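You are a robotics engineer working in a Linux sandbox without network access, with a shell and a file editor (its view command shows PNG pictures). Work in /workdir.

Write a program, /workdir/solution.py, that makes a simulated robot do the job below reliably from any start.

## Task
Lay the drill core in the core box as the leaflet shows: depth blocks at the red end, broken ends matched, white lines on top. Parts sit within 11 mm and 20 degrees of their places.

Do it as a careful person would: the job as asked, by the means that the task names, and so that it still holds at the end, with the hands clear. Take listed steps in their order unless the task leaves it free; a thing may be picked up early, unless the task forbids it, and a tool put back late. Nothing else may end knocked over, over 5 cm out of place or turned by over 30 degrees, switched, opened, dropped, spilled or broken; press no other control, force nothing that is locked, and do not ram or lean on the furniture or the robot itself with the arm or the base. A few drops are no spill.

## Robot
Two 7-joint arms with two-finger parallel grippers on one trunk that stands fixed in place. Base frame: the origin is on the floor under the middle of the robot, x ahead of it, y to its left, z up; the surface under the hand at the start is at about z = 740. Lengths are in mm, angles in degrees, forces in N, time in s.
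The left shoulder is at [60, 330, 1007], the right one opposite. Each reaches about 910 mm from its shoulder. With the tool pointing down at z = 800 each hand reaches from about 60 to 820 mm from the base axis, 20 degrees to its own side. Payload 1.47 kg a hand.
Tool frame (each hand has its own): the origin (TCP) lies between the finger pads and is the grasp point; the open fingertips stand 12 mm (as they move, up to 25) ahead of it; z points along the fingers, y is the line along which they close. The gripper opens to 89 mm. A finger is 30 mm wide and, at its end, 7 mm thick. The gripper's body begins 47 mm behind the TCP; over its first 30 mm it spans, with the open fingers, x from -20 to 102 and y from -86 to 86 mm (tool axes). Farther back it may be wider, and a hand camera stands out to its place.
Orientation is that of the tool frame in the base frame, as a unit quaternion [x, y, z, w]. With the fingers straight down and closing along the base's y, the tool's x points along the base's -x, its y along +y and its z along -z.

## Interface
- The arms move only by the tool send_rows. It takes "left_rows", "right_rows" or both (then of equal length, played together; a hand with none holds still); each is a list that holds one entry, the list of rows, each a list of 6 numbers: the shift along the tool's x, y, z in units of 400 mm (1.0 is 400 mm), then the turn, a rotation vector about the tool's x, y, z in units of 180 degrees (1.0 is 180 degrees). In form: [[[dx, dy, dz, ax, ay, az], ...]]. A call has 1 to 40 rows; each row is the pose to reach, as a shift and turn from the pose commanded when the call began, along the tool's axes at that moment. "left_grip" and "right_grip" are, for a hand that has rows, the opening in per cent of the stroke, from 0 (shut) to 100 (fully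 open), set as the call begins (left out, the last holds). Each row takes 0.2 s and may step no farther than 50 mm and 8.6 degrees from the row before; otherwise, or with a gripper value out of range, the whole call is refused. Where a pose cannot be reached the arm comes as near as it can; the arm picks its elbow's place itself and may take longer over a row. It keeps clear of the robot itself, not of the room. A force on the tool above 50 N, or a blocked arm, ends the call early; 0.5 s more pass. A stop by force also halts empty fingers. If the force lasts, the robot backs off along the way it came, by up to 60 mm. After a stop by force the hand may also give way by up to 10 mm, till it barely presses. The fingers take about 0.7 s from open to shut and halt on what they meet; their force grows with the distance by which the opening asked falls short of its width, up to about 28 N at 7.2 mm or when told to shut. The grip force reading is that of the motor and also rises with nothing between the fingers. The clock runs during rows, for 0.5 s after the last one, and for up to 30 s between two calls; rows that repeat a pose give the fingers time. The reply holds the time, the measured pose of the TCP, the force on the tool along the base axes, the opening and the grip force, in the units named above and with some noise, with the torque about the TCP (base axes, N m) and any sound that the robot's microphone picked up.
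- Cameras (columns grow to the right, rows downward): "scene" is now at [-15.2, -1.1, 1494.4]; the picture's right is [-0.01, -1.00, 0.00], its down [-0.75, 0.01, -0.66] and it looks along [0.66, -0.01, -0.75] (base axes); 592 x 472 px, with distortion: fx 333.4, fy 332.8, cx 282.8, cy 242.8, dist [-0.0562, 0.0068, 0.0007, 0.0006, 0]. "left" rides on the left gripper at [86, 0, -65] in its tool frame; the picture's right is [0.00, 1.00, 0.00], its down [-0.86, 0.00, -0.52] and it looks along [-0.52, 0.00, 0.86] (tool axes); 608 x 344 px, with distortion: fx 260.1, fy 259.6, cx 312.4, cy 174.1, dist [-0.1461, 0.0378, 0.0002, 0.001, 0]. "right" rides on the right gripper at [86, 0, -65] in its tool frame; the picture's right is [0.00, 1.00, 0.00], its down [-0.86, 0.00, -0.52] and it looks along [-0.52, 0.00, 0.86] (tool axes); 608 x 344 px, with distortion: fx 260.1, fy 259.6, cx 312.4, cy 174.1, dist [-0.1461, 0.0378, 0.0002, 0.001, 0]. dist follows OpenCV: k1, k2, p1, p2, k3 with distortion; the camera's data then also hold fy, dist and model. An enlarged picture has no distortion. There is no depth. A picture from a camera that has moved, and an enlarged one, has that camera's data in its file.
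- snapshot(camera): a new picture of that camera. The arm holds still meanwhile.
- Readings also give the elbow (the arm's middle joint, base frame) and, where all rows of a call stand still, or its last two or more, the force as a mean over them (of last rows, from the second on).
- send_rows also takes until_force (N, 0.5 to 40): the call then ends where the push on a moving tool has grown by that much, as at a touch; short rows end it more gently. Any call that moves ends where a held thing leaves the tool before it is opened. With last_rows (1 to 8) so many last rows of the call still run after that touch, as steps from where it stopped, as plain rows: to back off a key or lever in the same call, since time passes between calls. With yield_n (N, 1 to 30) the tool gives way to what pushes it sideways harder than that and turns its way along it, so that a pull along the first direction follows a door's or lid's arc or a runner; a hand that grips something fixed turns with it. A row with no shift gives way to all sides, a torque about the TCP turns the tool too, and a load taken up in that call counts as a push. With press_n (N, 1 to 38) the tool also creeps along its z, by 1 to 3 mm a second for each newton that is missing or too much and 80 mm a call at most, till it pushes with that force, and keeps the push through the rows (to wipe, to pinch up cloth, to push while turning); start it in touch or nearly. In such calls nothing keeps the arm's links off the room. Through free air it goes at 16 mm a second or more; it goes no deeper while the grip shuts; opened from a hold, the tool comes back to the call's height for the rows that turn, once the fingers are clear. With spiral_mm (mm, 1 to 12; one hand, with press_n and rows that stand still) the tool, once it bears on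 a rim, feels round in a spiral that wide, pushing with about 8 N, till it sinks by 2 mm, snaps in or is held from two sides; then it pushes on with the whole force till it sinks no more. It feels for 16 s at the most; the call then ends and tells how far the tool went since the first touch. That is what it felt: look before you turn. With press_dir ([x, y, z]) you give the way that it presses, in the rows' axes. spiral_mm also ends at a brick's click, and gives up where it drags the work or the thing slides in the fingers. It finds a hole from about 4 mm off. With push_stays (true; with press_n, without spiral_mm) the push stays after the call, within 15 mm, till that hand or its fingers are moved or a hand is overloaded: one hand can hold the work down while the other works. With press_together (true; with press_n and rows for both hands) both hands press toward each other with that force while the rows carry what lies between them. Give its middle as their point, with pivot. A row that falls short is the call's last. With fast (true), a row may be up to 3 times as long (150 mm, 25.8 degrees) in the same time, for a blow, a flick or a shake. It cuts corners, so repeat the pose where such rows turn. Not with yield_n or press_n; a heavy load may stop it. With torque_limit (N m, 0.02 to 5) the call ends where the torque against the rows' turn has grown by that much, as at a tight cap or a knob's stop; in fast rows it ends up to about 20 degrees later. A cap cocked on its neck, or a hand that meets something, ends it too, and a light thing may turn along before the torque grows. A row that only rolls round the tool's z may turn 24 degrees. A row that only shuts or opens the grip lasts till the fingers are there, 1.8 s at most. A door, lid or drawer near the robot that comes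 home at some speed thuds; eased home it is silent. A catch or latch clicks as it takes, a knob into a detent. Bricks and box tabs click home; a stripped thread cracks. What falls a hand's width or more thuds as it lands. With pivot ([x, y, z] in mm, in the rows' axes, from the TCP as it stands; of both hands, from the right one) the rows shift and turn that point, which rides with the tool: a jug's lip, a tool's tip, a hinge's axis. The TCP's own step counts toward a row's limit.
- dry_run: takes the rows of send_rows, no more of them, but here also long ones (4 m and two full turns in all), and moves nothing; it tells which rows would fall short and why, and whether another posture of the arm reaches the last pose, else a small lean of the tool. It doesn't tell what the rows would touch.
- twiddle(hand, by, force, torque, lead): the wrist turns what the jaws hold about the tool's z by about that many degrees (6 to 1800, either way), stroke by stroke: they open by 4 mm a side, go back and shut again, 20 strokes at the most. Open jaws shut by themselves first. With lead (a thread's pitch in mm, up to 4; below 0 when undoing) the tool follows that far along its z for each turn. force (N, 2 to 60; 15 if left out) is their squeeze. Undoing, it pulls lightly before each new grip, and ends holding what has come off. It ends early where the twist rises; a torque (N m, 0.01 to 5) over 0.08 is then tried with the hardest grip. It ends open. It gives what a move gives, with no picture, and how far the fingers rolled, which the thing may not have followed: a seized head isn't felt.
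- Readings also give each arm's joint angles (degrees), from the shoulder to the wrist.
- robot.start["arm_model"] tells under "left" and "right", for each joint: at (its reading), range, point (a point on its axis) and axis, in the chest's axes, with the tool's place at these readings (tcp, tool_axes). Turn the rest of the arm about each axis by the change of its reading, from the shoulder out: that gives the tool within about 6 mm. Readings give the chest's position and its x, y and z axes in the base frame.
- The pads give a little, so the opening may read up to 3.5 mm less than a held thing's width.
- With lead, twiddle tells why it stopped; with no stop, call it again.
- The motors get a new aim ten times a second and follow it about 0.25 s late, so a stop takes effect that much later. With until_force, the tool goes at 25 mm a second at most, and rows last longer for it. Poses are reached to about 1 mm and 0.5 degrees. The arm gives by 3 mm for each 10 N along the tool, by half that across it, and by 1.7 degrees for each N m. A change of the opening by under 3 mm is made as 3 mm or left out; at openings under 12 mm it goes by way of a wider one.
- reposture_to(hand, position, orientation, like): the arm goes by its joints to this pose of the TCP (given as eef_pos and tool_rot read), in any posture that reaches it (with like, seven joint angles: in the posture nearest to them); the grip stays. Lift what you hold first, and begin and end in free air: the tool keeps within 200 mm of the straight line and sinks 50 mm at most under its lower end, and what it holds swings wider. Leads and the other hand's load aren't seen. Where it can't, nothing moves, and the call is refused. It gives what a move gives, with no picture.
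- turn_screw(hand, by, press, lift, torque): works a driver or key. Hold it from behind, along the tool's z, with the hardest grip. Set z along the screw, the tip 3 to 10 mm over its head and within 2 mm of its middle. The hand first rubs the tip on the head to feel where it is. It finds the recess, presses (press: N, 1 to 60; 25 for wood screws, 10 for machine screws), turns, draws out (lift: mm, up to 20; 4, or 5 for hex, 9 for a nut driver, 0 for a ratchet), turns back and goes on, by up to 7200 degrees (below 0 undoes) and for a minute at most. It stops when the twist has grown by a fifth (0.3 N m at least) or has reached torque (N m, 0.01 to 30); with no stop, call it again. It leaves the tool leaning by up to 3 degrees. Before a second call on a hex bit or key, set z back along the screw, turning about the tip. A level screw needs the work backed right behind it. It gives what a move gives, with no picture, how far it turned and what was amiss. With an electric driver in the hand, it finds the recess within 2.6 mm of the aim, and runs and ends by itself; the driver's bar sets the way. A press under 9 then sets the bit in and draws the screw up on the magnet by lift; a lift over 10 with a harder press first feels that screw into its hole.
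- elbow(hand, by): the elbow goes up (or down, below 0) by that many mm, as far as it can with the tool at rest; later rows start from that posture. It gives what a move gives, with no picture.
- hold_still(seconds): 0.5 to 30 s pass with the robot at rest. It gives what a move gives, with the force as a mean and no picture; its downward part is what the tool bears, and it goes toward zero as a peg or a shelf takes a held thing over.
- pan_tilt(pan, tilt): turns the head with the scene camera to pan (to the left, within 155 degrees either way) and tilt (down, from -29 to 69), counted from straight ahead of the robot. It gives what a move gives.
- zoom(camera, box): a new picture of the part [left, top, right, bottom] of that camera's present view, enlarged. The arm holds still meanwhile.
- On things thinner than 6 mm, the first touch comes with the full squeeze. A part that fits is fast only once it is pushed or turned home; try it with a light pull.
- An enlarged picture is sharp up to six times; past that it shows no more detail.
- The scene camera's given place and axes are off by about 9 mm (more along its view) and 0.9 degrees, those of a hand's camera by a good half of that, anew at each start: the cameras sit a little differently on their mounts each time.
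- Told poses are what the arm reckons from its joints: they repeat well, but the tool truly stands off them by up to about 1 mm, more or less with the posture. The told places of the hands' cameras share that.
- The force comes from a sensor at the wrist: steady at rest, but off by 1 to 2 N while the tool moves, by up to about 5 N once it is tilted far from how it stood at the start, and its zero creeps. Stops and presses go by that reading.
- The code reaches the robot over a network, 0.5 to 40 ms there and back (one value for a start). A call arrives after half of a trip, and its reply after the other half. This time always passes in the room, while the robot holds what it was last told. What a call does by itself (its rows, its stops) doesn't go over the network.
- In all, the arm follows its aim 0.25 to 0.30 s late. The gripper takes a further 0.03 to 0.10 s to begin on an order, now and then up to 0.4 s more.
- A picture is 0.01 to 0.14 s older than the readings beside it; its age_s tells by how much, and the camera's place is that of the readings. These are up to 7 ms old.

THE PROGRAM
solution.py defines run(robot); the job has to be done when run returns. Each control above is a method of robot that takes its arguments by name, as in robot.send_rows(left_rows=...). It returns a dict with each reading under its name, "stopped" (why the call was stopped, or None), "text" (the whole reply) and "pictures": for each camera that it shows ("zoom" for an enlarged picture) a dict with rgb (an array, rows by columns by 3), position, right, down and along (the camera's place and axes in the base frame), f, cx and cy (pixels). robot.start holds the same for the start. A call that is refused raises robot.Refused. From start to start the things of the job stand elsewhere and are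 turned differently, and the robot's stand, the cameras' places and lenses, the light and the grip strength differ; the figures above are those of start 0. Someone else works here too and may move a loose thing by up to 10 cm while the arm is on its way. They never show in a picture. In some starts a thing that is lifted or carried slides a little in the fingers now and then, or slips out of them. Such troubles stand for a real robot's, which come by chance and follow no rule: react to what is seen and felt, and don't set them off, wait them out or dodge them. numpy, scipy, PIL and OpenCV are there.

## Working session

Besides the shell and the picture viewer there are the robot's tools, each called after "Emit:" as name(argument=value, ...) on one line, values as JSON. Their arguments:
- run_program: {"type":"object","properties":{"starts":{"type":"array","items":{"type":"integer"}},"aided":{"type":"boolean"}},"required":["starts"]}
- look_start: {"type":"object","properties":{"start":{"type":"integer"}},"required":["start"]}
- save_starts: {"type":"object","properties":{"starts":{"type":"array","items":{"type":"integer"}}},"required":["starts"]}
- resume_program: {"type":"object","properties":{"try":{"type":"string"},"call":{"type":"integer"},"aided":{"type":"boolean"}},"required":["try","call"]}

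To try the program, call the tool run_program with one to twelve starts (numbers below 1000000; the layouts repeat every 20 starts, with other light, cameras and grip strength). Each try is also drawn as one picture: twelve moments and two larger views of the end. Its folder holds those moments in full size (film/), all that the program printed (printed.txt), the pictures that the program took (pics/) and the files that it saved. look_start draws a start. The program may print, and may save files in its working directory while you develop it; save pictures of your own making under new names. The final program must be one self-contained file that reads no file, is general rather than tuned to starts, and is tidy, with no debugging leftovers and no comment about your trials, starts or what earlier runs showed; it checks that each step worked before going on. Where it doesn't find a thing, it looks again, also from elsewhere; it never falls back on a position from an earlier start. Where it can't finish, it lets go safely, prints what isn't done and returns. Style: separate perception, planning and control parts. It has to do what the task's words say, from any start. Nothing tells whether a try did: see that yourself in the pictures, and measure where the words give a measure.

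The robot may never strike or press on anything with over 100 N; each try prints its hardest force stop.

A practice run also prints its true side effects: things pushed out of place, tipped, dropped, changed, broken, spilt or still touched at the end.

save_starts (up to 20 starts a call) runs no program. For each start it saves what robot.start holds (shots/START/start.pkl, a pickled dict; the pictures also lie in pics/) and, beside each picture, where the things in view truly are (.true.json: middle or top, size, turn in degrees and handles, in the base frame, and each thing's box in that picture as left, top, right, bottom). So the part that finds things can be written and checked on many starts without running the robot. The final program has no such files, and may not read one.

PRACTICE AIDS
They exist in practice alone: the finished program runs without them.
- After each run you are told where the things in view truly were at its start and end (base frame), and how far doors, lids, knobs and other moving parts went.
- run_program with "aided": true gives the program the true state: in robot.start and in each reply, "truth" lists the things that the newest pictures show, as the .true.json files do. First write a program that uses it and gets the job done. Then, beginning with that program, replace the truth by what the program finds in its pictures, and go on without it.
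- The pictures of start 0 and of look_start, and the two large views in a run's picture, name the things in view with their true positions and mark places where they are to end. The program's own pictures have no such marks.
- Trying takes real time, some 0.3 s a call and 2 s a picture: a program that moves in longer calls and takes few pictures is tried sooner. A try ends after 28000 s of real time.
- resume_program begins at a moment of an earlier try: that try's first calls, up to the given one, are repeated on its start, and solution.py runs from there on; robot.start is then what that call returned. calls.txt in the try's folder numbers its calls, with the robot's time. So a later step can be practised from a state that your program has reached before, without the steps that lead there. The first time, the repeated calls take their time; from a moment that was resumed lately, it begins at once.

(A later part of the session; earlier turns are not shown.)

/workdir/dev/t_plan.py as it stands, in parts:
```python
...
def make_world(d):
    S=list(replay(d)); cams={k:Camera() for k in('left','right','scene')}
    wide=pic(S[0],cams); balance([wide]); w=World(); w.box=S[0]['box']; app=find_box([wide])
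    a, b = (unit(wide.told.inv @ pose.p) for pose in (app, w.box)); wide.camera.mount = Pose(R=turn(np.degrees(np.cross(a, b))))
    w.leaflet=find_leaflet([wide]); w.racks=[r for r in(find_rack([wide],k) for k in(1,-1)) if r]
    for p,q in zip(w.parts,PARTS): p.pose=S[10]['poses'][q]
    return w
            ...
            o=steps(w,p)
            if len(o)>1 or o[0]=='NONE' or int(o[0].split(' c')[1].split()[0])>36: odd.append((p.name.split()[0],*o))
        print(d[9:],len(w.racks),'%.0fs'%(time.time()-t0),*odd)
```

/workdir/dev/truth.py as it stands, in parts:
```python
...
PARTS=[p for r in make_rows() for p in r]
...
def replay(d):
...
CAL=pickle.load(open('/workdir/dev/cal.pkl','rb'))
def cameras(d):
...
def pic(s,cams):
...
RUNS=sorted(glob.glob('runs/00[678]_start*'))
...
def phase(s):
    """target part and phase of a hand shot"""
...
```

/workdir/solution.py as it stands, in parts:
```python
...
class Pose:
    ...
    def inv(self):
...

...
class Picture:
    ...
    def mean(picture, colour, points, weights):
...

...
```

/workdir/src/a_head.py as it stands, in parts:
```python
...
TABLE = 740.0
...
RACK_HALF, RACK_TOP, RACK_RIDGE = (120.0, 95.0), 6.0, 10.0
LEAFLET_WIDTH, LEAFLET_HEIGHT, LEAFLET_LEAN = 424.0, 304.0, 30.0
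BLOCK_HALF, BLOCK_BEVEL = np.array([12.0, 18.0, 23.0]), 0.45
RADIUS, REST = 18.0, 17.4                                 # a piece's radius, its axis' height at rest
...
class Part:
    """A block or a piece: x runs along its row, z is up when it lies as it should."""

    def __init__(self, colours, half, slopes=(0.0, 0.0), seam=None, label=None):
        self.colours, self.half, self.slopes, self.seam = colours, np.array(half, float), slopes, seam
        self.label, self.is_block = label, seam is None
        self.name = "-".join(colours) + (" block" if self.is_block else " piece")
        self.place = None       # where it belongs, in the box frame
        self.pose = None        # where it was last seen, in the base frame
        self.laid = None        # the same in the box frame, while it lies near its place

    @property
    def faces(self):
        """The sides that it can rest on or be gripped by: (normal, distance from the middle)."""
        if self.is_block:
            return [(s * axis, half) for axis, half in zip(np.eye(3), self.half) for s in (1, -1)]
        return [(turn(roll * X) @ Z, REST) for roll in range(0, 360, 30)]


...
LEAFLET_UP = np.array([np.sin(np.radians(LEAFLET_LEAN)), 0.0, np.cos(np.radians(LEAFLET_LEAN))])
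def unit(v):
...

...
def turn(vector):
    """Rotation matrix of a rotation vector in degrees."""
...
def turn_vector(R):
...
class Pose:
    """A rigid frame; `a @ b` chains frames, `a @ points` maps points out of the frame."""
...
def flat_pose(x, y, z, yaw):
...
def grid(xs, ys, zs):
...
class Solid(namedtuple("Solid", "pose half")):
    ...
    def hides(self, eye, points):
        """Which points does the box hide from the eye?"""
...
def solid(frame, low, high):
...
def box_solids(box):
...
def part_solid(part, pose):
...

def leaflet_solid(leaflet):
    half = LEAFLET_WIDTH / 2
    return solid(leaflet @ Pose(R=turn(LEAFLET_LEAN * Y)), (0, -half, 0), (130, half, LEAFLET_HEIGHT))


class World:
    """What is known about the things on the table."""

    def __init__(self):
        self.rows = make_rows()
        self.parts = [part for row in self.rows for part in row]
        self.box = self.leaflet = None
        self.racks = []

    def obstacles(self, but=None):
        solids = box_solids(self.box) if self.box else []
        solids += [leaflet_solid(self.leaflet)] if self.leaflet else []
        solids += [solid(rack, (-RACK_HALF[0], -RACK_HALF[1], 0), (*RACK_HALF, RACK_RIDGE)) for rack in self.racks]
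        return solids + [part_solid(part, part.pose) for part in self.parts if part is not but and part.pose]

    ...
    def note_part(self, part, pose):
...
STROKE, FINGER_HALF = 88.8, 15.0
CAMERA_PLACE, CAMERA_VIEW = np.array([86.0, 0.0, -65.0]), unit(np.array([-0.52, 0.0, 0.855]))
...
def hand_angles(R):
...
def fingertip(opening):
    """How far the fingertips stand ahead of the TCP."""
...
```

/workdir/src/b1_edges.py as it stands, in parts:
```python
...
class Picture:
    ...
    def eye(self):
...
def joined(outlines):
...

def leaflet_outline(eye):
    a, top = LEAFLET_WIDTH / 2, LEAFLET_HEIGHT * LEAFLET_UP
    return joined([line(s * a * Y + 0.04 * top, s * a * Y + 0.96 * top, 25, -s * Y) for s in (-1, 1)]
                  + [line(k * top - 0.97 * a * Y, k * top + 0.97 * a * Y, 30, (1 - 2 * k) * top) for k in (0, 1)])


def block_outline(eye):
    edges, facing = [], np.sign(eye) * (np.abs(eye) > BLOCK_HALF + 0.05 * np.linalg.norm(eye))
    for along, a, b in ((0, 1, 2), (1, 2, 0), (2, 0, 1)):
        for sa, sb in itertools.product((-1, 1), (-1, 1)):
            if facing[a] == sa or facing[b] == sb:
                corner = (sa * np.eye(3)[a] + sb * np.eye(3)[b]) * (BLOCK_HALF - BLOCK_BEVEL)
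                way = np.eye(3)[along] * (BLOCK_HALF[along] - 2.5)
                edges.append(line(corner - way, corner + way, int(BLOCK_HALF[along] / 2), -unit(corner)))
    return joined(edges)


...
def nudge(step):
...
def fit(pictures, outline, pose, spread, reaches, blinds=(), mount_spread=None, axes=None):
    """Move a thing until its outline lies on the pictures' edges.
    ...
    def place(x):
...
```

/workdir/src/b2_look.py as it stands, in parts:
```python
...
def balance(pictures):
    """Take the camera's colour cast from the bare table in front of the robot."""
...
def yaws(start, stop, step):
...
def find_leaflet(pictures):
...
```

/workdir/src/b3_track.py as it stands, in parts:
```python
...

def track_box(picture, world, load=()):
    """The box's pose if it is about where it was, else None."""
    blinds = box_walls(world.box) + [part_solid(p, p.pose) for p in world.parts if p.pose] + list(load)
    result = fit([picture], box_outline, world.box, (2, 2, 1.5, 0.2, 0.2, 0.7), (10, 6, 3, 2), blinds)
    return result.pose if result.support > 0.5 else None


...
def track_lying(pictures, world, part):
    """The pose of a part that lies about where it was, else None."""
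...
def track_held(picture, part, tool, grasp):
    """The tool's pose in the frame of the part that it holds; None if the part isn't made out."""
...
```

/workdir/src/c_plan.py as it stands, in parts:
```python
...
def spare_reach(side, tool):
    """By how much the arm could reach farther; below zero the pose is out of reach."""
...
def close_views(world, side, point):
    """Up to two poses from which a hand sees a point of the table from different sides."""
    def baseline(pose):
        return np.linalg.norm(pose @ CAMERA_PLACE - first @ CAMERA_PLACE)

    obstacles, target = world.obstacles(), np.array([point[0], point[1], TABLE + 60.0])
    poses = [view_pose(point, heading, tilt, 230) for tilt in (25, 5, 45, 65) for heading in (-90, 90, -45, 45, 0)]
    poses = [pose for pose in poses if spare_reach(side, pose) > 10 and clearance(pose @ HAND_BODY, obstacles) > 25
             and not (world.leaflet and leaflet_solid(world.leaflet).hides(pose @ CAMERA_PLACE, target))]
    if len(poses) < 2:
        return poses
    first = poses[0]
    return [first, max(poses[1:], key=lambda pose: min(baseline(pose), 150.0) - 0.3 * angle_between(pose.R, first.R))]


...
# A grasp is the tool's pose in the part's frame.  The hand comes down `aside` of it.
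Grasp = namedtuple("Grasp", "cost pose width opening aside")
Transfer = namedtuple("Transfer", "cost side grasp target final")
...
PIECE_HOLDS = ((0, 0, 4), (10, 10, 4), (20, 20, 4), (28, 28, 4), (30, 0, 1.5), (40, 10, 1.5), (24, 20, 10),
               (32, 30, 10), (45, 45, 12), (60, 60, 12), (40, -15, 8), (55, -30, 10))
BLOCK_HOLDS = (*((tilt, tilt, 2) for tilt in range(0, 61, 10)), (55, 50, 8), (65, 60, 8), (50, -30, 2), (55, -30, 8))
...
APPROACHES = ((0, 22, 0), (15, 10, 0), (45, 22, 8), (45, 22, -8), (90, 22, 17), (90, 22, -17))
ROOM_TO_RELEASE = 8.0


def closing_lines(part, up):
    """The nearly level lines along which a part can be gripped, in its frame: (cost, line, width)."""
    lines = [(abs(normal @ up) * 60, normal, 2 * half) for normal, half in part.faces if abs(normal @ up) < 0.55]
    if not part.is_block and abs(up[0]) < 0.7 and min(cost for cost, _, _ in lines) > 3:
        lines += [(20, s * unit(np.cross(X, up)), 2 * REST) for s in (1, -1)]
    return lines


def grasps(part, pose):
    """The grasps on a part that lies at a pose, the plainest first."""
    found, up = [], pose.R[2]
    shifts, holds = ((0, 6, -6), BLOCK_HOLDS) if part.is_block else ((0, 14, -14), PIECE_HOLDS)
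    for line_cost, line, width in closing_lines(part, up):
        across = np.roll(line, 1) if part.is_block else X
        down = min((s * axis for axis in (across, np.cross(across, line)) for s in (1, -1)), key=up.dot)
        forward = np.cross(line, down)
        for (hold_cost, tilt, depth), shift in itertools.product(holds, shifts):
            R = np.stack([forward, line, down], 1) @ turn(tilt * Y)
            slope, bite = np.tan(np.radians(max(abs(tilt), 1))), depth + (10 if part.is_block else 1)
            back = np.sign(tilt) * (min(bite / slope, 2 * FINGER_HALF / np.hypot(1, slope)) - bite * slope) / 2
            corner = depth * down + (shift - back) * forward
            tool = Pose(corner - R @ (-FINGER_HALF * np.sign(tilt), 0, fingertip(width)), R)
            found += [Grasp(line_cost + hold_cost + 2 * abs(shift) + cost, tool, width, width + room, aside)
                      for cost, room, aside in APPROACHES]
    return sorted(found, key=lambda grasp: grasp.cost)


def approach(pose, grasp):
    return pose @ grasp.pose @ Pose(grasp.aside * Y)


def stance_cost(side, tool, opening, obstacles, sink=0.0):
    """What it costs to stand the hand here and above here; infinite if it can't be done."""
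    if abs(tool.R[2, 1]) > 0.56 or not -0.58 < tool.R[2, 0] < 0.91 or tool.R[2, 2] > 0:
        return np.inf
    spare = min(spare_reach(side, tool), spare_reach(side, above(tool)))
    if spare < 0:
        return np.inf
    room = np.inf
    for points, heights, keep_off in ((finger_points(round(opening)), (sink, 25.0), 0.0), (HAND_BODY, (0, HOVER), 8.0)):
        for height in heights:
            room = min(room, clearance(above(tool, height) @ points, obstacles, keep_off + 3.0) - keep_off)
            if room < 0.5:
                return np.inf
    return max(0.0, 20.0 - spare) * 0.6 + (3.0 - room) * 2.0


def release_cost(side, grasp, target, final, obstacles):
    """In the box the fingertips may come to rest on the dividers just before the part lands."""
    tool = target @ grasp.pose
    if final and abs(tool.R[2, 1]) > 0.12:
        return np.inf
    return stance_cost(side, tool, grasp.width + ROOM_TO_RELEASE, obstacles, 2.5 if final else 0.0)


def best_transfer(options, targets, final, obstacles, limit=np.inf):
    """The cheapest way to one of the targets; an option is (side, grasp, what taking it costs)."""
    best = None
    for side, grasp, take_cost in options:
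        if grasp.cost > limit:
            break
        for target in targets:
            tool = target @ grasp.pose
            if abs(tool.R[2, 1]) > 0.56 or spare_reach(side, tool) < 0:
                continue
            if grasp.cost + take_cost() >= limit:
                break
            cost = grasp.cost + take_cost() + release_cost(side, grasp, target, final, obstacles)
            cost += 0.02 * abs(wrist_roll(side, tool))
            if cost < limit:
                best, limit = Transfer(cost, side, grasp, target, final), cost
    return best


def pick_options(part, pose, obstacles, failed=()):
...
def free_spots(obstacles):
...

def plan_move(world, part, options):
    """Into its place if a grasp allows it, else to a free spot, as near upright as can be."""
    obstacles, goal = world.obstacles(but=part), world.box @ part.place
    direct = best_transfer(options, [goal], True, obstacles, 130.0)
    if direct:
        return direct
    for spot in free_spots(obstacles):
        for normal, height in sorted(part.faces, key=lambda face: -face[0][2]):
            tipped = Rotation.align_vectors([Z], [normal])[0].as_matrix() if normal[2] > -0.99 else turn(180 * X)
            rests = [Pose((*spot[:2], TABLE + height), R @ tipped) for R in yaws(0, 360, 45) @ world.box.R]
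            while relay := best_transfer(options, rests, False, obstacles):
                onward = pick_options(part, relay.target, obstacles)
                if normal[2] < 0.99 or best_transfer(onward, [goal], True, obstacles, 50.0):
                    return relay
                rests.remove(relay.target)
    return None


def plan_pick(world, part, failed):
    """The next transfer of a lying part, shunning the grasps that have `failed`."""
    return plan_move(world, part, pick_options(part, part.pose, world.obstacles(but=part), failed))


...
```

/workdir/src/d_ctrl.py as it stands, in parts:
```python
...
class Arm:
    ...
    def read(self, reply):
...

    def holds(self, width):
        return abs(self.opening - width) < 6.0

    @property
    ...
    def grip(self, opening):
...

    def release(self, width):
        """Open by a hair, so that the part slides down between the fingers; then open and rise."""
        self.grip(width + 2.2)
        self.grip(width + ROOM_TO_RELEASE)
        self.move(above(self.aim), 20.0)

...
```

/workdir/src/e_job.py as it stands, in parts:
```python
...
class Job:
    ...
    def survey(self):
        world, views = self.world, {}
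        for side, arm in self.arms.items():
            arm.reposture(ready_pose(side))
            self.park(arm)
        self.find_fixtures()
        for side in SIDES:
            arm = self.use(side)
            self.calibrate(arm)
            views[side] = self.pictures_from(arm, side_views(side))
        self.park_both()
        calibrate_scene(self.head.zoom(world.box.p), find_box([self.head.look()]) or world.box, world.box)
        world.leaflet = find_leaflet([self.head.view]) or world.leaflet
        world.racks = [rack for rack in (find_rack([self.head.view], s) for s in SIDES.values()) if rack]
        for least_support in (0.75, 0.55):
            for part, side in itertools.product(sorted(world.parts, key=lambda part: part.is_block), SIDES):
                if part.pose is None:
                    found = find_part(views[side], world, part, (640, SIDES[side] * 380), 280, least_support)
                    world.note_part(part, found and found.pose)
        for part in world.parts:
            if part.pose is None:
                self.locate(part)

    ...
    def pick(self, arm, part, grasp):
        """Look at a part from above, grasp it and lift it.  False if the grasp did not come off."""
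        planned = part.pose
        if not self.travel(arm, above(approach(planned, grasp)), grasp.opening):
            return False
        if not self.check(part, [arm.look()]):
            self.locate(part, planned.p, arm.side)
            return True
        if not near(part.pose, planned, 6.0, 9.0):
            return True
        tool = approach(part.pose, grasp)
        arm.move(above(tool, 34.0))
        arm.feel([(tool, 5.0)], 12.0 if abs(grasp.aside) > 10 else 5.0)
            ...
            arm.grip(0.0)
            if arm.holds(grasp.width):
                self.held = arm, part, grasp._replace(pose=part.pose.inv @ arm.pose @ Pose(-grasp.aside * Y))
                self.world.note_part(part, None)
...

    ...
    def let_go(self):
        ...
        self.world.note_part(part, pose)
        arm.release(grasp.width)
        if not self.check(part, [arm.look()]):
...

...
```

```bash
cd /workdir && python - <<'EOF'
s=open('src/a_head.py').read()
s=s.replace("LEAFLET_WIDTH, LEAFLET_HEIGHT, LEAFLET_LEAN = 424.0, 304.0, 30.0","LEAFLET_HALF, LEAFLET_HEIGHT, LEAFLET_LEAN = 210.0, 300.0, 30.0\nLEAFLET_FOOT = (190.0, 5.0)                               # its depth and thickness")
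a=s.index('def leaflet_solid'); b=s.index('class World')
s=s[:a]+'''def leaflet_solids(leaflet):
    depth, thickness = LEAFLET_FOOT
    face = leaflet @ Pose(thickness * Z, turn(LEAFLET_LEAN * Y))
    return [solid(face, (0, -LEAFLET_HALF, 0), (12, LEAFLET_HALF, LEAFLET_HEIGHT)),
            solid(leaflet, (0, -LEAFLET_HALF, 0), (depth, LEAFLET_HALF, thickness))]


'''+s[b:]
s=s.replace("solids += [leaflet_solid(self.leaflet)] if self.leaflet else []","solids += leaflet_solids(self.leaflet) if self.leaflet else []")
open('src/a_head.py','w').write(s)
s=open('src/b1_edges.py').read()
a=s.index('def leaflet_outline'); b=s.index('def block_outline')
s=s[:a]+'''def leaflet_outline(eye):
    side, top = LEAFLET_HALF * Y, LEAFLET_HEIGHT * LEAFLET_UP
    face = joined([line(s * side + 0.04 * top, s * side + 0.96 * top, 40, -s * Y) for s in (-1, 1)]
                  + [line(k * top - 0.97 * side, k * top + 0.97 * side, 40, (1 - 2 * k) * top) for k in (0, 1)])
    return face._replace(points=face.points + LEAFLET_FOOT[1] * Z)


'''+s[b:]
open('src/b1_edges.py','w').write(s)
s=open('src/b3_track.py').read()
s=s.replace('''def track_box(''','''def refine_leaflet(pictures, world):
    pose = fit(pictures, leaflet_outline, world.leaflet, (10, 10, 1, 0.1, 0.1, 3), (20, 14, 9, 6, 3, 2),
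               box_solids(world.box)).pose
    return flat_pose(*pose.p[:2], TABLE, pose.yaw)


def track_box(''')
open('src/b3_track.py','w').write(s)
s=open('src/c_plan.py').read()
s=s.replace("and not (world.leaflet and leaflet_solid(world.leaflet).hides(pose @ CAMERA_PLACE, target))]","and not (world.leaflet and leaflet_solids(world.leaflet)[0].hides(pose @ CAMERA_PLACE, target))]")
a=s.index('def closing_lines'); b=s.index('def approach')
s=s[:a]+'''def closing_lines(part, up):
    """The nearly level lines along which a part can be gripped, in its frame.

    Each is (cost, line, width, square).  A block in a tight spot may be taken askew to its faces.
    """
    lines = [(abs(normal @ up) * 60, normal, 2 * half, True) for normal, half in part.faces if abs(normal @ up) < 0.55]
    if part.is_block:
        vertical = np.eye(3)[np.abs(up).argmax()]
        askew = [(cost + 40 + 2 * abs(angle), turn(angle * vertical) @ line)
                 for cost, line, _, _ in lines for angle in (-15, 15, -30, 30) if line @ vertical == 0]
        lines += [(cost, line, 2 * np.abs(line) @ part.half, False) for cost, line in askew]
    elif abs(up[0]) < 0.7 and min(line[0] for line in lines) > 3:
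        lines += [(20, s * unit(np.cross(X, up)), 2 * REST, True) for s in (1, -1)]
    return lines


def grasps(part, pose):
    """The grasps on a part that lies at a pose, the plainest first."""
    found, up = [], pose.R[2]
    shifts, holds = ((0, 6, -6), BLOCK_HOLDS) if part.is_block else ((0, 14, -14), PIECE_HOLDS)
    for line_cost, line, width, square in closing_lines(part, up):
        ways = [s * axis for axis in (*np.eye(3), np.cross(X, line)) for s in (1, -1)
                if abs(axis @ line) < 1e-6 and axis @ axis > 0.999]
        down = min(ways, key=up.dot)
        forward = np.cross(line, down)
        for (hold_cost, tilt, depth), shift in itertools.product(holds, shifts):
            R = np.stack([forward, line, down], 1) @ turn(tilt * Y)
            slope, bite = np.tan(np.radians(max(abs(tilt), 1))), depth + (10 if part.is_block else 1)
            back = np.sign(tilt) * (min(bite / slope, 2 * FINGER_HALF / np.hypot(1, slope)) - bite * slope) / 2
            corner = depth * down + (shift - back) * forward
            tool = Pose(corner - R @ (-FINGER_HALF * np.sign(tilt), 0, fingertip(width)), R)
            found += [Grasp(line_cost + hold_cost + 2 * abs(shift) + cost, tool, width, width + room, aside, square)
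                      for cost, room, aside in APPROACHES]
    return sorted(found, key=lambda grasp: grasp.cost)


'''+s[b:]
s=s.replace('"cost pose width opening aside"','"cost pose width opening aside square"')
s=s.replace("if final and abs(tool.R[2, 1]) > 0.12:","if final and (abs(tool.R[2, 1]) > 0.12 or not grasp.square):")
a=s.index('def plan_move'); b=s.index('def plan_pick')
s=s[:a]+'''def plan_relay(world, part, options, obstacles):
    """To a free spot for a new grasp: as near upright as can be, and then within reach of its place."""
    for spot in free_spots(obstacles):
        for normal, height in sorted(part.faces, key=lambda face: -face[0][2]):
            tipped = Rotation.align_vectors([Z], [normal])[0].as_matrix() if normal[2] > -0.99 else turn(180 * X)
            rests = [Pose((*spot[:2], TABLE + height), R @ tipped) for R in yaws(0, 360, 45) @ world.box.R]
            while relay := best_transfer(options, rests, False, obstacles):
                onward = pick_options(part, relay.target, obstacles)
                if normal[2] < 0.99 or best_transfer(onward, [world.box @ part.place], True, obstacles, RELAY_COST):
                    return relay
                rests.remove(relay.target)
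    return None


def plan_move(world, part, options):
    """Straight into the part's place, unless a relay over a free spot is the surer way."""
    obstacles = world.obstacles(but=part)
    direct = best_transfer(options, [world.box @ part.place], True, obstacles)
    if direct and direct.cost < RELAY_COST:
        return direct
    relay = plan_relay(world, part, options, obstacles)
    return direct if direct and (relay is None or direct.cost < relay.cost + RELAY_COST) else relay


'''+s[b:]
s=s.replace("ROOM_TO_RELEASE = 8.0\n","ROOM_TO_RELEASE, RELAY_COST = 8.0, 55.0\n")
open('src/c_plan.py','w').write(s)
s=open('src/e_job.py').read()
s=s.replace('''        world.leaflet = find_leaflet([self.head.view]) or world.leaflet
''','''        world.leaflet = find_leaflet([self.head.view]) or world.leaflet
        if world.leaflet:
            world.leaflet = refine_leaflet([self.head.view, *views["left"], *views["right"]], world)
''')
s=s.replace("            if arm.holds(grasp.width):\n                self.held = arm","            if arm.is_holding and arm.opening < grasp.width + 5.0:\n                self.held = arm")
s=s.replace("arm.holds(grasp.width)","arm.is_holding").replace("arm.release(grasp.width)","arm.release()")
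open('src/e_job.py','w').write(s)
s=open('src/d_ctrl.py').read()
s=s.replace('''    def holds(self, width):
        return abs(self.opening - width) < 6.0
''','''    @property
    def is_holding(self):
        """Have the fingers, told to shut, halted on a part?"""
        return self.opening > 18.0
''')
s=s.replace('''    def release(self, width):''','''    def release(self):''').replace('''        self.grip(width + 2.2)
        self.grip(width + ROOM_TO_RELEASE)''','''        width = self.opening
        self.grip(width + 1.7)
        self.grip(width + ROOM_TO_RELEASE)''')
open('src/d_ctrl.py','w').write(s)
s=open('dev/t_plan.py').read()
s=s.replace("    for p,q in zip","    if '011' in d:\n        cams=cameras(d); cams['scene'].mount=Pose(*CAL[d,'scene'][:2]); P=[pic(S[k],cams) for k in(0,10,11,16,17)]; l=w.leaflet; w.leaflet=refine_leaflet(P,w); print(l.p,w.leaflet.p,round(w.leaflet.yaw,1),round(fit(P,leaflet_outline,w.leaflet,np.full(6,.01),(2,),box_solids(w.box)).support,2))\n    for p,q in zip")
s=s.replace("if len(o)>1 or o[0]=='NONE' or int(o[0].split(' c')[1].split()[0])>36","if o[0]=='NONE' or int(o[0].split(' c')[1].split()[0])>45")
open('dev/t_plan.py','w').write(s)
EOF
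grep -n "down (" runs/008_start2/out.txt | head -3; grep -h "down" runs/008_start2/out.txt | head -4; python dev/t_plan.py | sed "s/[' ]*,[' ]*/,/g"
```

```text
   down False [ 0.5 -0.6  0.5] [0.2, -0.4, 0.3] 36.0 36.0 44.0 laid [0.4 0.8 0. ] [0. 0. 0.] 0
   down False [ 0.2 -0.5  2.6] [-0.3, -0.5, -0.2] 35.2 36.8 42.8 laid [-0.8  0.2  0.6] [0. 0. 0.] 0
   down False [ 0.2 -0.2  2. ] [-0.1, -0.3, -2.1] 35.2 36.8 42.8 laid [-0.8  0.7  0.6] [0. 0. 0.] 0
   down False [-0.1  0.4  2.6] [0.0, -0.2, -1.5] 35.2 36.8 42.8 laid [-0.4 -0.2  0.6] [0. 0. 0.] 0
start0 2 1s
start1 2 2s
start3 2 1s
start5 2 1s
start7 2 3s
start10 2 3s
start12 2 1s ('yellow,lF[-67,50,0]>[-85,50,0] c57 0s')
start13 2 1s
start15 2 3s
start16 2 1s
start17 2 2s ('yellow,lR[2,30,0]>[-44,30,0] c124 1s,lF[-134,0,0]>[-89,0,0] c13 0s') ('blue,rF[78,30,0]>[91,30,0] c46 0s')
start18 2 2s
start19 2 2s
start2 2 1s ('yellow,lF[-78,50,0]>[-88,50,0] c68 0s') ('blue,rR[-2,50,0]>[47,50,0] c79 0s,lF[-43,0,0]>[-88,0,0] c13 0s')
start6 2 1s ('white,lF[-69,30,0]>[-86,30,0] c48 0s')
[746.9 -12.4 740. ] [752.55  -4.64 740.  ] 1.0 0.65
start11 2 2s ('yellow,lF[-75,40,0]>[-90,40,0] c109 0s') ('blue,rR[30,60,0]>[30,60,0] c259 1s,lF[-90,0,0]>[-90,0,0] c13 0s')
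[758.52  25.61 740.  ] [761.65  22.83 740.  ] 0.1 0.73
start14 2 4s ('yellow,lR[119,-30,0]>[-28,-30,0] c135 1s,lF[-43,0,0]>[92,0,0] c14 0s') ('blue,rF[72,60,0]>[92,60,0] c175 1s')
[767.73  24.98 740.  ] [771.45  23.35 740.  ] 0.4 0.77
start4 2 3s
[729.12  14.12 740.  ] [738.63  15.22 740.  ] 4.2 0.7
start8 2 3s ('white,lF[-54,50,0]>[-91,50,0] c156 1s')
[796.13 -31.69 740.  ] [793.69 -27.48 740.  ] 0.0 0.49
start9 2 1s
```

```bash
cd /workdir && python - <<'EOF'
s=open('src/b3_track.py').read()
a=s.index('def refine_leaflet'); b=s.index('def track_box')
s=s[:a]+'''def refine_leaflet(pictures, world):
    fits = [fit(pictures, leaflet_outline, world.leaflet @ Pose(offset), (10, 10, 1, 0.1, 0.1, 3), (14, 9, 6, 3, 2),
                box_solids(world.box)) for offset in grid((-8, 0, 8), (-8, 0, 8), 0)]
    pose = max(fits, key=merit).pose
    return flat_pose(*pose.p[:2], TABLE, pose.yaw)


'''+s[b:]
open('src/b3_track.py','w').write(s)
s=open('src/c_plan.py').read()
s=s.replace("if final and (abs(tool.R[2, 1]) > 0.12 or not grasp.square):","_, tilt, lean = hand_angles(tool.R)\n    if final and not (grasp.square and abs(lean) < 7 and -20 < tilt < 42):")
s=s.replace("    if abs(tool.R[2, 1]) > 0.56 or not -0.58 < tool.R[2, 0] < 0.91 or tool.R[2, 2] > 0:\n","    _, tilt, lean = hand_angles(tool.R)\n    if not (abs(lean) < 34 and -36 < tilt < 66):\n")
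s=s.replace("if abs(tool.R[2, 1]) > 0.56 or spare_reach(side, tool) < 0:","if abs(hand_angles(tool.R)[2]) > 34 or spare_reach(side, tool) < 0:")
open('src/c_plan.py','w').write(s)
EOF
cat > dev/t_track.py <<'EOF'
from t_plan import *
import collections
rng=np.random.default_rng(1); R=collections.defaultdict(list); bad=[]; t0=time.time()
for d in RUNS:
    cams=cameras(d); w=make_world(d); S=list(replay(d))
    for side in('left','right'): balance([pic(s,cams) for s in S if s['cam']==side][:4])
    for s in S[11:]:
        q,ph=phase(s)
        if q is None or s['tilt'][q]>1: continue
        w.box=s['box']
        for a,b in zip(w.parts,PARTS): w.note_part(a,s['poses'][b])
        p=w.parts[PARTS.index(q)]; P=pic(s,cams); T=s['poses'][q]
        off=rng.uniform(-1,1,6)*{'hover':[4,4,2,3,2,4],'held':[2,.5,3,3,1,1],'laid':[3,2,2,5,0,1]}[ph]
        if p.is_block and ph=='held': off[3]=0
        start=T@nudge(off); tl=tool(s)[0]
        if ph=='held':
            w.note_part(p,None); g=track_held(P,p,tl,start.inv@tl); f=g and tl@g.inv
            if np.linalg.norm((w.box.inv@T.p)[:2]/[170,70],np.inf)<1:
                b=track_box(P,w,[part_solid(p,T)])
                if b is None: bad.append((d,s['n'],'box'))
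                else: e=w.box.inv@b; R['box',0].append(np.r_[e.p,turn_vector(e.R)])
        else: p.pose=start; f=track_lying([P],w,p)
        if f is None: bad.append((d,s['n'],ph,p.name,'NONE')); continue
        e=T.inv@f; r=np.r_[e.p,turn_vector(e.R)]; R[ph,p.is_block].append(r)
        if np.linalg.norm(e.p)>3.6 or np.abs(r[3:6]).max()>7: bad.append((d,s['n'],ph,p.name,r))
print(time.time()-t0)
for k,v in sorted(R.items()):
    v=np.array(v); print(k,len(v),'mean',v.mean(0),'sd',v.std(0))
print(len(bad))
for b in bad[:25]: print(b)
EOF
python dev/t_track.py; python dev/t_plan.py | sed "s/[' ]*,[' ]*/,/g" | grep -v "s$"
```

```text
96.30352687835693
('box', 0) 209 mean [-0.05  0.13  0.23 -0.01 -0.   -0.06] sd [0.71 0.93 0.54 0.02 0.02 0.21]
('held', False) 329 mean [ 0.06  0.08  0.82 -0.29 -0.07 -0.01] sd [0.85 0.72 0.77 3.83 1.05 0.59]
('held', True) 105 mean [-0.38  0.06 -0.04  0.   -0.18  0.05] sd [1.05 0.56 0.95 0.02 1.52 0.66]
('hover', False) 184 mean [ 0.02  0.03  0.09  0.    0.   -0.16] sd [0.8  0.84 0.17 0.   0.   0.37]
('hover', True) 49 mean [-0.05  0.17  0.07 -0.    0.   -0.15] sd [0.84 0.89 0.09 0.   0.   0.66]
('laid', False) 175 mean [-0.02 -0.01  0.12 -0.   -0.   -0.1 ] sd [0.84 0.78 0.16 0.   0.   0.26]
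('laid', True) 63 mean [-0.05  0.1   0.13 -0.    0.   -0.08] sd [0.83 0.76 0.08 0.   0.   0.34]
35
('runs/007_start1', 161, 'held', 'brown-grey piece', array([ 1.67, -0.32, -7.79,  1.05,  0.44,  0.15]))
('runs/007_start1', 189, 'held', 'tan-green piece', array([-0.38,  0.71,  3.9 ,  2.89,  0.46,  0.66]))
('runs/007_start1', 191, 'held', 'tan-green piece', array([-1.35,  0.38,  4.93, -0.66, -0.01, -0.64]))
('runs/007_start1', 249, 'held', 'grey-cream piece', array([1.25, 0.25, 4.36, 0.26, 0.21, 0.28]))
('runs/007_start1', 251, 'held', 'grey-cream piece', array([ 0.74,  0.35,  4.44,  2.6 , -0.11,  0.46]))
('runs/007_start7', 144, 'held', 'blue block', 'NONE')
('runs/007_start7', 159, 'held', 'brown-grey piece', 'NONE')
('runs/007_start7', 162, 'held', 'brown-grey piece', 'NONE')
('runs/007_start7', 175, 'held', 'grey-tan piece', 'NONE')
('runs/007_start7', 177, 'held', 'grey-tan piece', array([  0.08,  -0.21,   0.4 ,   0.77, -11.48,   0.02]))
('runs/007_start7', 241, 'laid', 'white block', 'NONE')
('runs/007_start7', 248, 'held', 'red-grey piece', 'NONE')
('runs/007_start7', 250, 'held', 'red-grey piece', 'NONE')
('runs/007_start7', 265, 'held', 'grey-cream piece', 'NONE')
('runs/008_start10', 52, 'held', 'yellow block', 'NONE')
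('runs/008_start10', 227, 'laid', 'white block', 'NONE')
('runs/008_start10', 236, 'held', 'red-grey piece', 'NONE')
('runs/008_start12', 162, 'held', 'grey-tan piece', array([  0.16,   0.63,  -0.88,  -0.91, -11.41,   0.12]))
('runs/008_start12', 212, 'held', 'white block', array([  0.36,   0.65,  -2.89,   0.06, -10.82,  -0.97]))
('runs/008_start12', 217, 'laid', 'white block', 'NONE')
('runs/008_start13', 150, 'held', 'brown-grey piece', 'NONE')
('runs/008_start13', 164, 'held', 'grey-tan piece', 'NONE')
('runs/008_start13', 229, 'held', 'red-grey piece', 'NONE')
('runs/008_start17', 167, 'held', 'grey-tan piece', 'NONE')
('runs/008_start17', 169, 'held', 'grey-tan piece', 'NONE')
start17 2 2s ('yellow,lR[2,30,0]>[-44,30,0] c124 1s,lF[-134,0,0]>[-89,0,0] c13 0s') ('blue,rF[78,30,0]>[91,30,0] c46 0s')
start2 2 2s ('blue,rR[-2,50,0]>[47,50,0] c79 1s,lF[-43,0,0]>[-88,0,0] c13 0s')
start6 2 1s ('white,lF[-69,30,0]>[-86,30,0] c48 0s')
[746.9 -12.4 740. ] [752.55  -4.62 740.  ] 1.0 0.65
start11 2 2s ('yellow,lF[-75,40,0]>[-90,40,0] c109 0s') ('blue,rR[30,60,0]>[30,60,0] c259 1s,lF[-90,0,0]>[-90,0,0] c13 0s')
[758.52  25.61 740.  ] [761.62  22.85 740.  ] 0.1 0.73
start14 2 5s ('yellow,lR[119,-30,0]>[-28,-30,0] c135 1s,lF[-43,0,0]>[92,0,0] c14 0s') ('blue,rR[57,50,0]>[32,50,0] c120 1s,lF[-133,0,0]>[-88,0,0] c13 0s')
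[767.73  24.98 740.  ] [771.45  23.35 740.  ] 0.4 0.77
[729.12  14.12 740.  ] [738.39  15.28 740.  ] 4.2 0.71
start8 2 4s ('white,lR[-39,40,0]>[-31,40,0] c117 1s,rF[134,0,0]>[89,0,0] c12 0s')
[796.13 -31.69 740.  ] [790.48 -38.52 740.  ] 1.1 0.78
```

```bash
cd /workdir && ls && wc -l src/* dev/* && cat src/a_head.py
```

```text
dev
pics
runs
shots
solution.py
src
start0
v
   285 src/a_head.py
   237 src/b1_edges.py
   271 src/b2_look.py
    89 src/b3_track.py
   313 src/c_plan.py
   105 src/d_ctrl.py
   292 src/e_job.py
   102 dev/aided_job.py
    53 dev/base.py
    64 dev/boxgeo.py
    24 dev/cal.pkl
  7823 dev/col.pkl
    58 dev/core.py
    27 dev/data.py
    32 dev/kin.py
    27 dev/leaf.py
    35 dev/leafgeo.py
    37 dev/logger.py
    14 dev/mont.py
     1 dev/mount0.npy
    62 dev/piecefit.py
    23 dev/piecegeo.py
    29 dev/survey_job.py
    13 dev/t2.py
    24 dev/t_cal.py
    23 dev/t_cal2.py
     8 dev/t_cal3.py
    34 dev/t_cand.py
    50 dev/t_col.py
    26 dev/t_col2.py
    17 dev/t_dbg.py
    19 dev/t_far.py
     9 dev/t_find.py
    23 dev/t_fit.py
    27 dev/t_label.py
    15 dev/t_leaf.py
    15 dev/t_leaf2.py
    13 dev/t_leaf3.py
    24 dev/t_parts.py
    26 dev/t_parts2.py
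    27 dev/t_plan.py
    30 dev/t_track.py
    57 dev/truth.py
    12 dev/zoomchk.py
 10495 total
"""Lay the drill core in the core box as the leaflet shows.

Lengths are in mm and angles in degrees.  The parts of this file: the things of the job,
geometry, perception, planning, control, and the job that ties them together.
"""
import functools
import itertools
from collections import namedtuple

import cv2
import numpy as np
from scipy.ndimage import gaussian_filter1d
from scipy.spatial.transform import Rotation

# ======================================================================================
# The things of the job
# ======================================================================================
# Box frame: origin on the table under its middle, x from the red end along the channels.
TABLE = 740.0
BOX_OUTER, BOX_INNER, BOX_SIDE = 183.0, 165.3, 105.0      # half lengths and half width
FLOOR, DIVIDER, WALL = 12.0, 26.0, 50.0                   # heights
CHANNELS = (62.5, 0.0, -62.5)                             # in the order of the leaflet's steps
CHANNEL_HALF = 20.5
RACK_HALF, RACK_TOP, RACK_RIDGE = (120.0, 95.0), 6.0, 10.0
LEAFLET_HALF, LEAFLET_HEIGHT, LEAFLET_LEAN = 210.0, 300.0, 30.0
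LEAFLET_FOOT = (190.0, 5.0)                               # its depth and thickness
BLOCK_HALF, BLOCK_BEVEL = np.array([12.0, 18.0, 23.0]), 0.45
RADIUS, REST = 18.0, 17.4                                 # a piece's radius, its axis' height at rest
LINE_HALF, SEAM_SLANT = 1.35, 2.1

# Colours as log(red / green) and log(green / blue) against the table's grey, and log brightness:
# their means and spreads.
COLOURS = {
    "red": ((0.68, 0.31, 4.1), (0.07, 0.06, 0.6)),
    "brown": ((0.36, 0.45, 4.15), (0.035, 0.055, 0.5)),
    "tan": ((0.20, 0.42, 4.7), (0.03, 0.045, 0.55)),
    "cream": ((0.065, 0.155, 4.95), (0.025, 0.03, 0.5)),
    "grey": ((0.02, 0.04, 4.5), (0.02, 0.025, 0.36)),
    "green": ((-0.14, 0.28, 4.3), (0.05, 0.06, 0.6)),
    "black": ((0.02, 0.02, 3.75), (0.033, 0.038, 0.33)),
    "yellow": ((0.26, 1.15, 4.3), (0.08, 0.33, 0.7)),
    "blue": ((-0.4, -0.57, 4.2), (0.15, 0.13, 0.6)),
    "white": ((0.03, 0.08, 5.0), (0.02, 0.022, 0.4)),
    "table": ((0.0, 0.0, 5.0), (0.016, 0.02, 0.28)),
    "wood": ((0.275, 0.345, 4.65), (0.035, 0.06, 0.4)),
    "paint": ((1.08, 0.13, 4.3), (0.16, 0.05, 0.6)),
    "paper": ((0.05, 0.14, 5.15), (0.025, 0.03, 0.3)),
}
BACKGROUND = ("table", "wood", "black")
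PART_COLOURS = [name for name in COLOURS if name not in ("table", "wood", "paint", "paper")]

# The leaflet, row by row from the red end: the block's colour and label, then the pieces.
# A piece is its two colours, its length along the axis, the slopes dx/dy of its two ends,
# and the place and wave of the colour change.
LEAFLET = (
    ("yellow", "12.0", (("brown", "tan", 63.6, 0.00, 0.44, (5.3, 1.2, 0.0)),
                        ("tan", "red", 87.6, 0.44, -0.25, (-7.1, 0.7, -1.0)),
                        ("red", "cream", 70.4, -0.25, 0.64, (-3.6, -0.4, -1.1)),
                        ("cream", "brown", 73.7, 0.64, 0.00, (4.1, -1.1, -0.2)))),
    ("blue", "12.3", (("brown", "grey", 82.7, 0.00, -0.53, (-6.5, -0.7, 0.9)),
                      ("grey", "tan", 57.4, -0.53, 0.21, (-2.9, 0.4, 1.1)),
                      ("tan", "green", 90.4, 0.21, -0.36, (5.5, 1.1, 0.3)),
                      ("green", "red", 64.8, -0.36, 0.00, (5.1, 0.9, -0.7)))),
    ("white", "12.6", (("red", "grey", 68.6, 0.00, 0.31, (-2.9, -0.1, -1.1)),
                       ("grey", "cream", 78.3, 0.31, -0.62, (4.7, -1.0, -0.4)),
                       ("cream", "green", 60.7, -0.62, 0.49, (5.1, -1.0, 0.7)),
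                       ("green", "black", 87.8, 0.49, 0.00, (-7.0, 0.0, 1.2)))),
)
LEAFLET_GAP = 1.8


class Part:
    """A block or a piece: x runs along its row, z is up when it lies as it should."""

    def __init__(self, colours, half, slopes=(0.0, 0.0), seam=None, label=None):
        self.colours, self.half, self.slopes, self.seam = colours, np.array(half, float), slopes, seam
        self.label, self.is_block = label, seam is None
        self.name = "-".join(colours) + (" block" if self.is_block else " piece")
        self.place = None       # where it belongs, in the box frame
        self.pose = None        # where it was last seen, in the base frame
        self.laid = None        # the same in the box frame, while it lies near its place

    @property
    def faces(self):
        """The sides that it can rest on or be gripped by: (normal, distance from the middle)."""
        if self.is_block:
            return [(s * axis, half) for axis, half in zip(np.eye(3), self.half) for s in (1, -1)]
        return [(turn(roll * X) @ Z, REST) for roll in range(0, 360, 30)]


def make_rows():
    rows = []
    for y, (colour, label, pieces) in zip(CHANNELS, LEAFLET):
        row = [Part((colour,), BLOCK_HALF, label=label)]
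        row += [Part((a, b), (length / 2, REST, REST), (s0, s1), seam)
                for a, b, length, s0, s1, seam in pieces]
        x = -BOX_INNER - 0.5
        for part in row:
            x += LEAFLET_GAP + part.half[0]
            part.place = Pose((x, y, FLOOR + part.half[2]))
            x += part.half[0]
        rows.append(row)
    return rows


# ======================================================================================
# Geometry
# ======================================================================================
X, Y, Z = np.eye(3)
LEAFLET_UP = np.array([np.sin(np.radians(LEAFLET_LEAN)), 0.0, np.cos(np.radians(LEAFLET_LEAN))])


def unit(v):
    return v / np.maximum(np.linalg.norm(v, axis=-1, keepdims=True), 1e-9)


def wrap(angle):
    return (angle + 180.0) % 360.0 - 180.0


def azimuth(v):
    return float(np.degrees(np.arctan2(v[1], v[0])))


def turn(vector):
    """Rotation matrix of a rotation vector in degrees."""
    return cv2.Rodrigues(np.radians(np.asarray(vector, float)))[0]


def turn_vector(R):
    return Rotation.from_matrix(R).as_rotvec(degrees=True)


def angle_between(A, B):
    return float(np.degrees(np.arccos(np.clip((np.trace(A.T @ B) - 1) / 2, -1, 1))))


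class Pose:
    """A rigid frame; `a @ b` chains frames, `a @ points` maps points out of the frame."""

    def __init__(self, p=(0, 0, 0), R=np.eye(3)):
        self.p, self.R = np.array(p, float), R

    def __matmul__(self, other):
        if isinstance(other, Pose):
            return Pose(self.p + self.R @ other.p, self.R @ other.R)
        return np.asarray(other, float) @ self.R.T + self.p

    @property
    def inv(self):
        return Pose(-self.p @ self.R, self.R.T)

    @property
    def yaw(self):
        return azimuth(self.R[:, 0])

    def shifted(self, d):
        return Pose(self.p + d, self.R)

    def at_height(self, z):
        return Pose((self.p[0], self.p[1], z), self.R)


def flat_pose(x, y, z, yaw):
    return Pose((x, y, z), turn(yaw * Z))


def near(a, b, distance, angle):
    return np.linalg.norm(a.p - b.p) < distance and angle_between(a.R, b.R) < angle


def upright(pose):
    """The pose rolled about its x until its z points up as far as it can."""
    return pose @ Pose(R=turn(np.degrees(np.arctan2(-pose.R[2, 1], pose.R[2, 2])) * X))


def grid(xs, ys, zs):
    return np.stack(np.meshgrid(xs, ys, zs), -1).reshape(-1, 3).astype(float)


class Solid(namedtuple("Solid", "pose half")):
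    """An oriented box."""

    def distance(self, points):
        d = np.abs((points - self.pose.p) @ self.pose.R) - self.half
        return np.linalg.norm(np.maximum(d, 0), axis=-1) + np.minimum(d.max(-1), 0)

    def hides(self, eye, points):
        """Which points does the box hide from the eye?"""
        start = self.pose.inv @ eye
        way = self.pose.inv @ points - start
        way = np.where(np.abs(way) < 1e-9, 1e-9, way)
        a, b = (-self.half - start) / way, (self.half - start) / way
        enter, leave = np.minimum(a, b).max(-1), np.maximum(a, b).min(-1)
        return (enter < leave) & (leave > 0) & (enter < 1 - 1.5 / np.linalg.norm(way, axis=-1))


def solid(frame, low, high):
    low, high = np.array(low, float), np.array(high, float)
    return Solid(frame @ Pose((low + high) / 2), np.abs(high - low) / 2)


def box_walls(box):
    return [solid(box, (s * BOX_INNER, -BOX_SIDE, 0), (s * BOX_OUTER, BOX_SIDE, WALL)) for s in (-1, 1)]


def box_solids(box):
    sides = sorted([-BOX_SIDE, BOX_SIDE] + [y + s * CHANNEL_HALF for y in CHANNELS for s in (-1, 1)])
    dividers = [solid(box, (-BOX_INNER, a, 0), (BOX_INNER, b, DIVIDER))
                for a, b in zip(sides[::2], sides[1::2])]
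    return box_walls(box) + dividers + [solid(box, (-BOX_OUTER, -BOX_SIDE, 0), (BOX_OUTER, BOX_SIDE, FLOOR))]


def part_solid(part, pose):
    low, high = (part.half + X * RADIUS * abs(slope) for slope in part.slopes)
    return solid(pose if part.is_block else upright(pose), -low, high)


def leaflet_solids(leaflet):
    depth, thickness = LEAFLET_FOOT
    face = leaflet @ Pose(thickness * Z, turn(LEAFLET_LEAN * Y))
    return [solid(face, (0, -LEAFLET_HALF, 0), (12, LEAFLET_HALF, LEAFLET_HEIGHT)),
            solid(leaflet, (0, -LEAFLET_HALF, 0), (depth, LEAFLET_HALF, thickness))]


class World:
    """What is known about the things on the table."""

    def __init__(self):
        self.rows = make_rows()
        self.parts = [part for row in self.rows for part in row]
        self.box = self.leaflet = None
        self.racks = []

    def obstacles(self, but=None):
        solids = box_solids(self.box) if self.box else []
        solids += leaflet_solids(self.leaflet) if self.leaflet else []
        solids += [solid(rack, (-RACK_HALF[0], -RACK_HALF[1], 0), (*RACK_HALF, RACK_RIDGE)) for rack in self.racks]
        return solids + [part_solid(part, part.pose) for part in self.parts if part is not but and part.pose]

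    def ground(self, point):
        """The height of the floor of the box, of a rack or of the table under a point."""
        floors = [(self.box, (BOX_INNER, BOX_SIDE), FLOOR)] + [(rack, RACK_HALF, RACK_TOP) for rack in self.racks]
        return TABLE + max(height * (np.abs(frame.inv @ point)[:2] < half).all() for frame, half, height in floors)

    def note_part(self, part, pose):
        part.pose = pose
        in_place = pose and near(pose, self.box @ part.place, 15.0, 25.0)
        part.laid = self.box.inv @ pose if in_place else None

    def note_box(self, pose):
        self.box = flat_pose(*pose.p[:2], TABLE, pose.yaw)
        for part in self.parts:
            if part.laid:
                part.pose = self.box @ part.laid


# The hand.  Its heading is the way from the fingers to the camera, its tilt lifts the camera
# about the closing line, and its lean lifts one finger.
STROKE, FINGER_HALF = 88.8, 15.0
CAMERA_PLACE, CAMERA_VIEW = np.array([86.0, 0.0, -65.0]), unit(np.array([-0.52, 0.0, 0.855]))


def hand_axes(heading, tilt=0.0, lean=0.0):
    return turn(heading * Z) @ turn((180.0 + lean) * X) @ turn(tilt * Y)


def hand_angles(R):
    return np.degrees([np.arctan2(R[0, 1], -R[1, 1]), np.arctan2(R[2, 0], -R[2, 2]),
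                       np.arcsin(np.clip(-R[2, 1], -1, 1))])


def fingertip(opening):
    """How far the fingertips stand ahead of the TCP."""
    return float(np.interp(opening, (0, 24, 36, 53, 70, 89), (24.3, 25.0, 24.4, 22.3, 18.5, 12.2)))


def finger_solids(tool, opening, grow=0.0):
    tip, inner = fingertip(opening), opening / 2
    steps = ((0, 18, 7), (18, 34, 12), (34, 50, 24), (50, 72, 42))
    return [solid(tool, (-FINGER_HALF - grow, s * (inner - grow), tip - a + grow),
                  (FINGER_HALF + grow, s * (inner + thick + grow), tip - b))
            for s in (-1, 1) for a, b, thick in steps]
```

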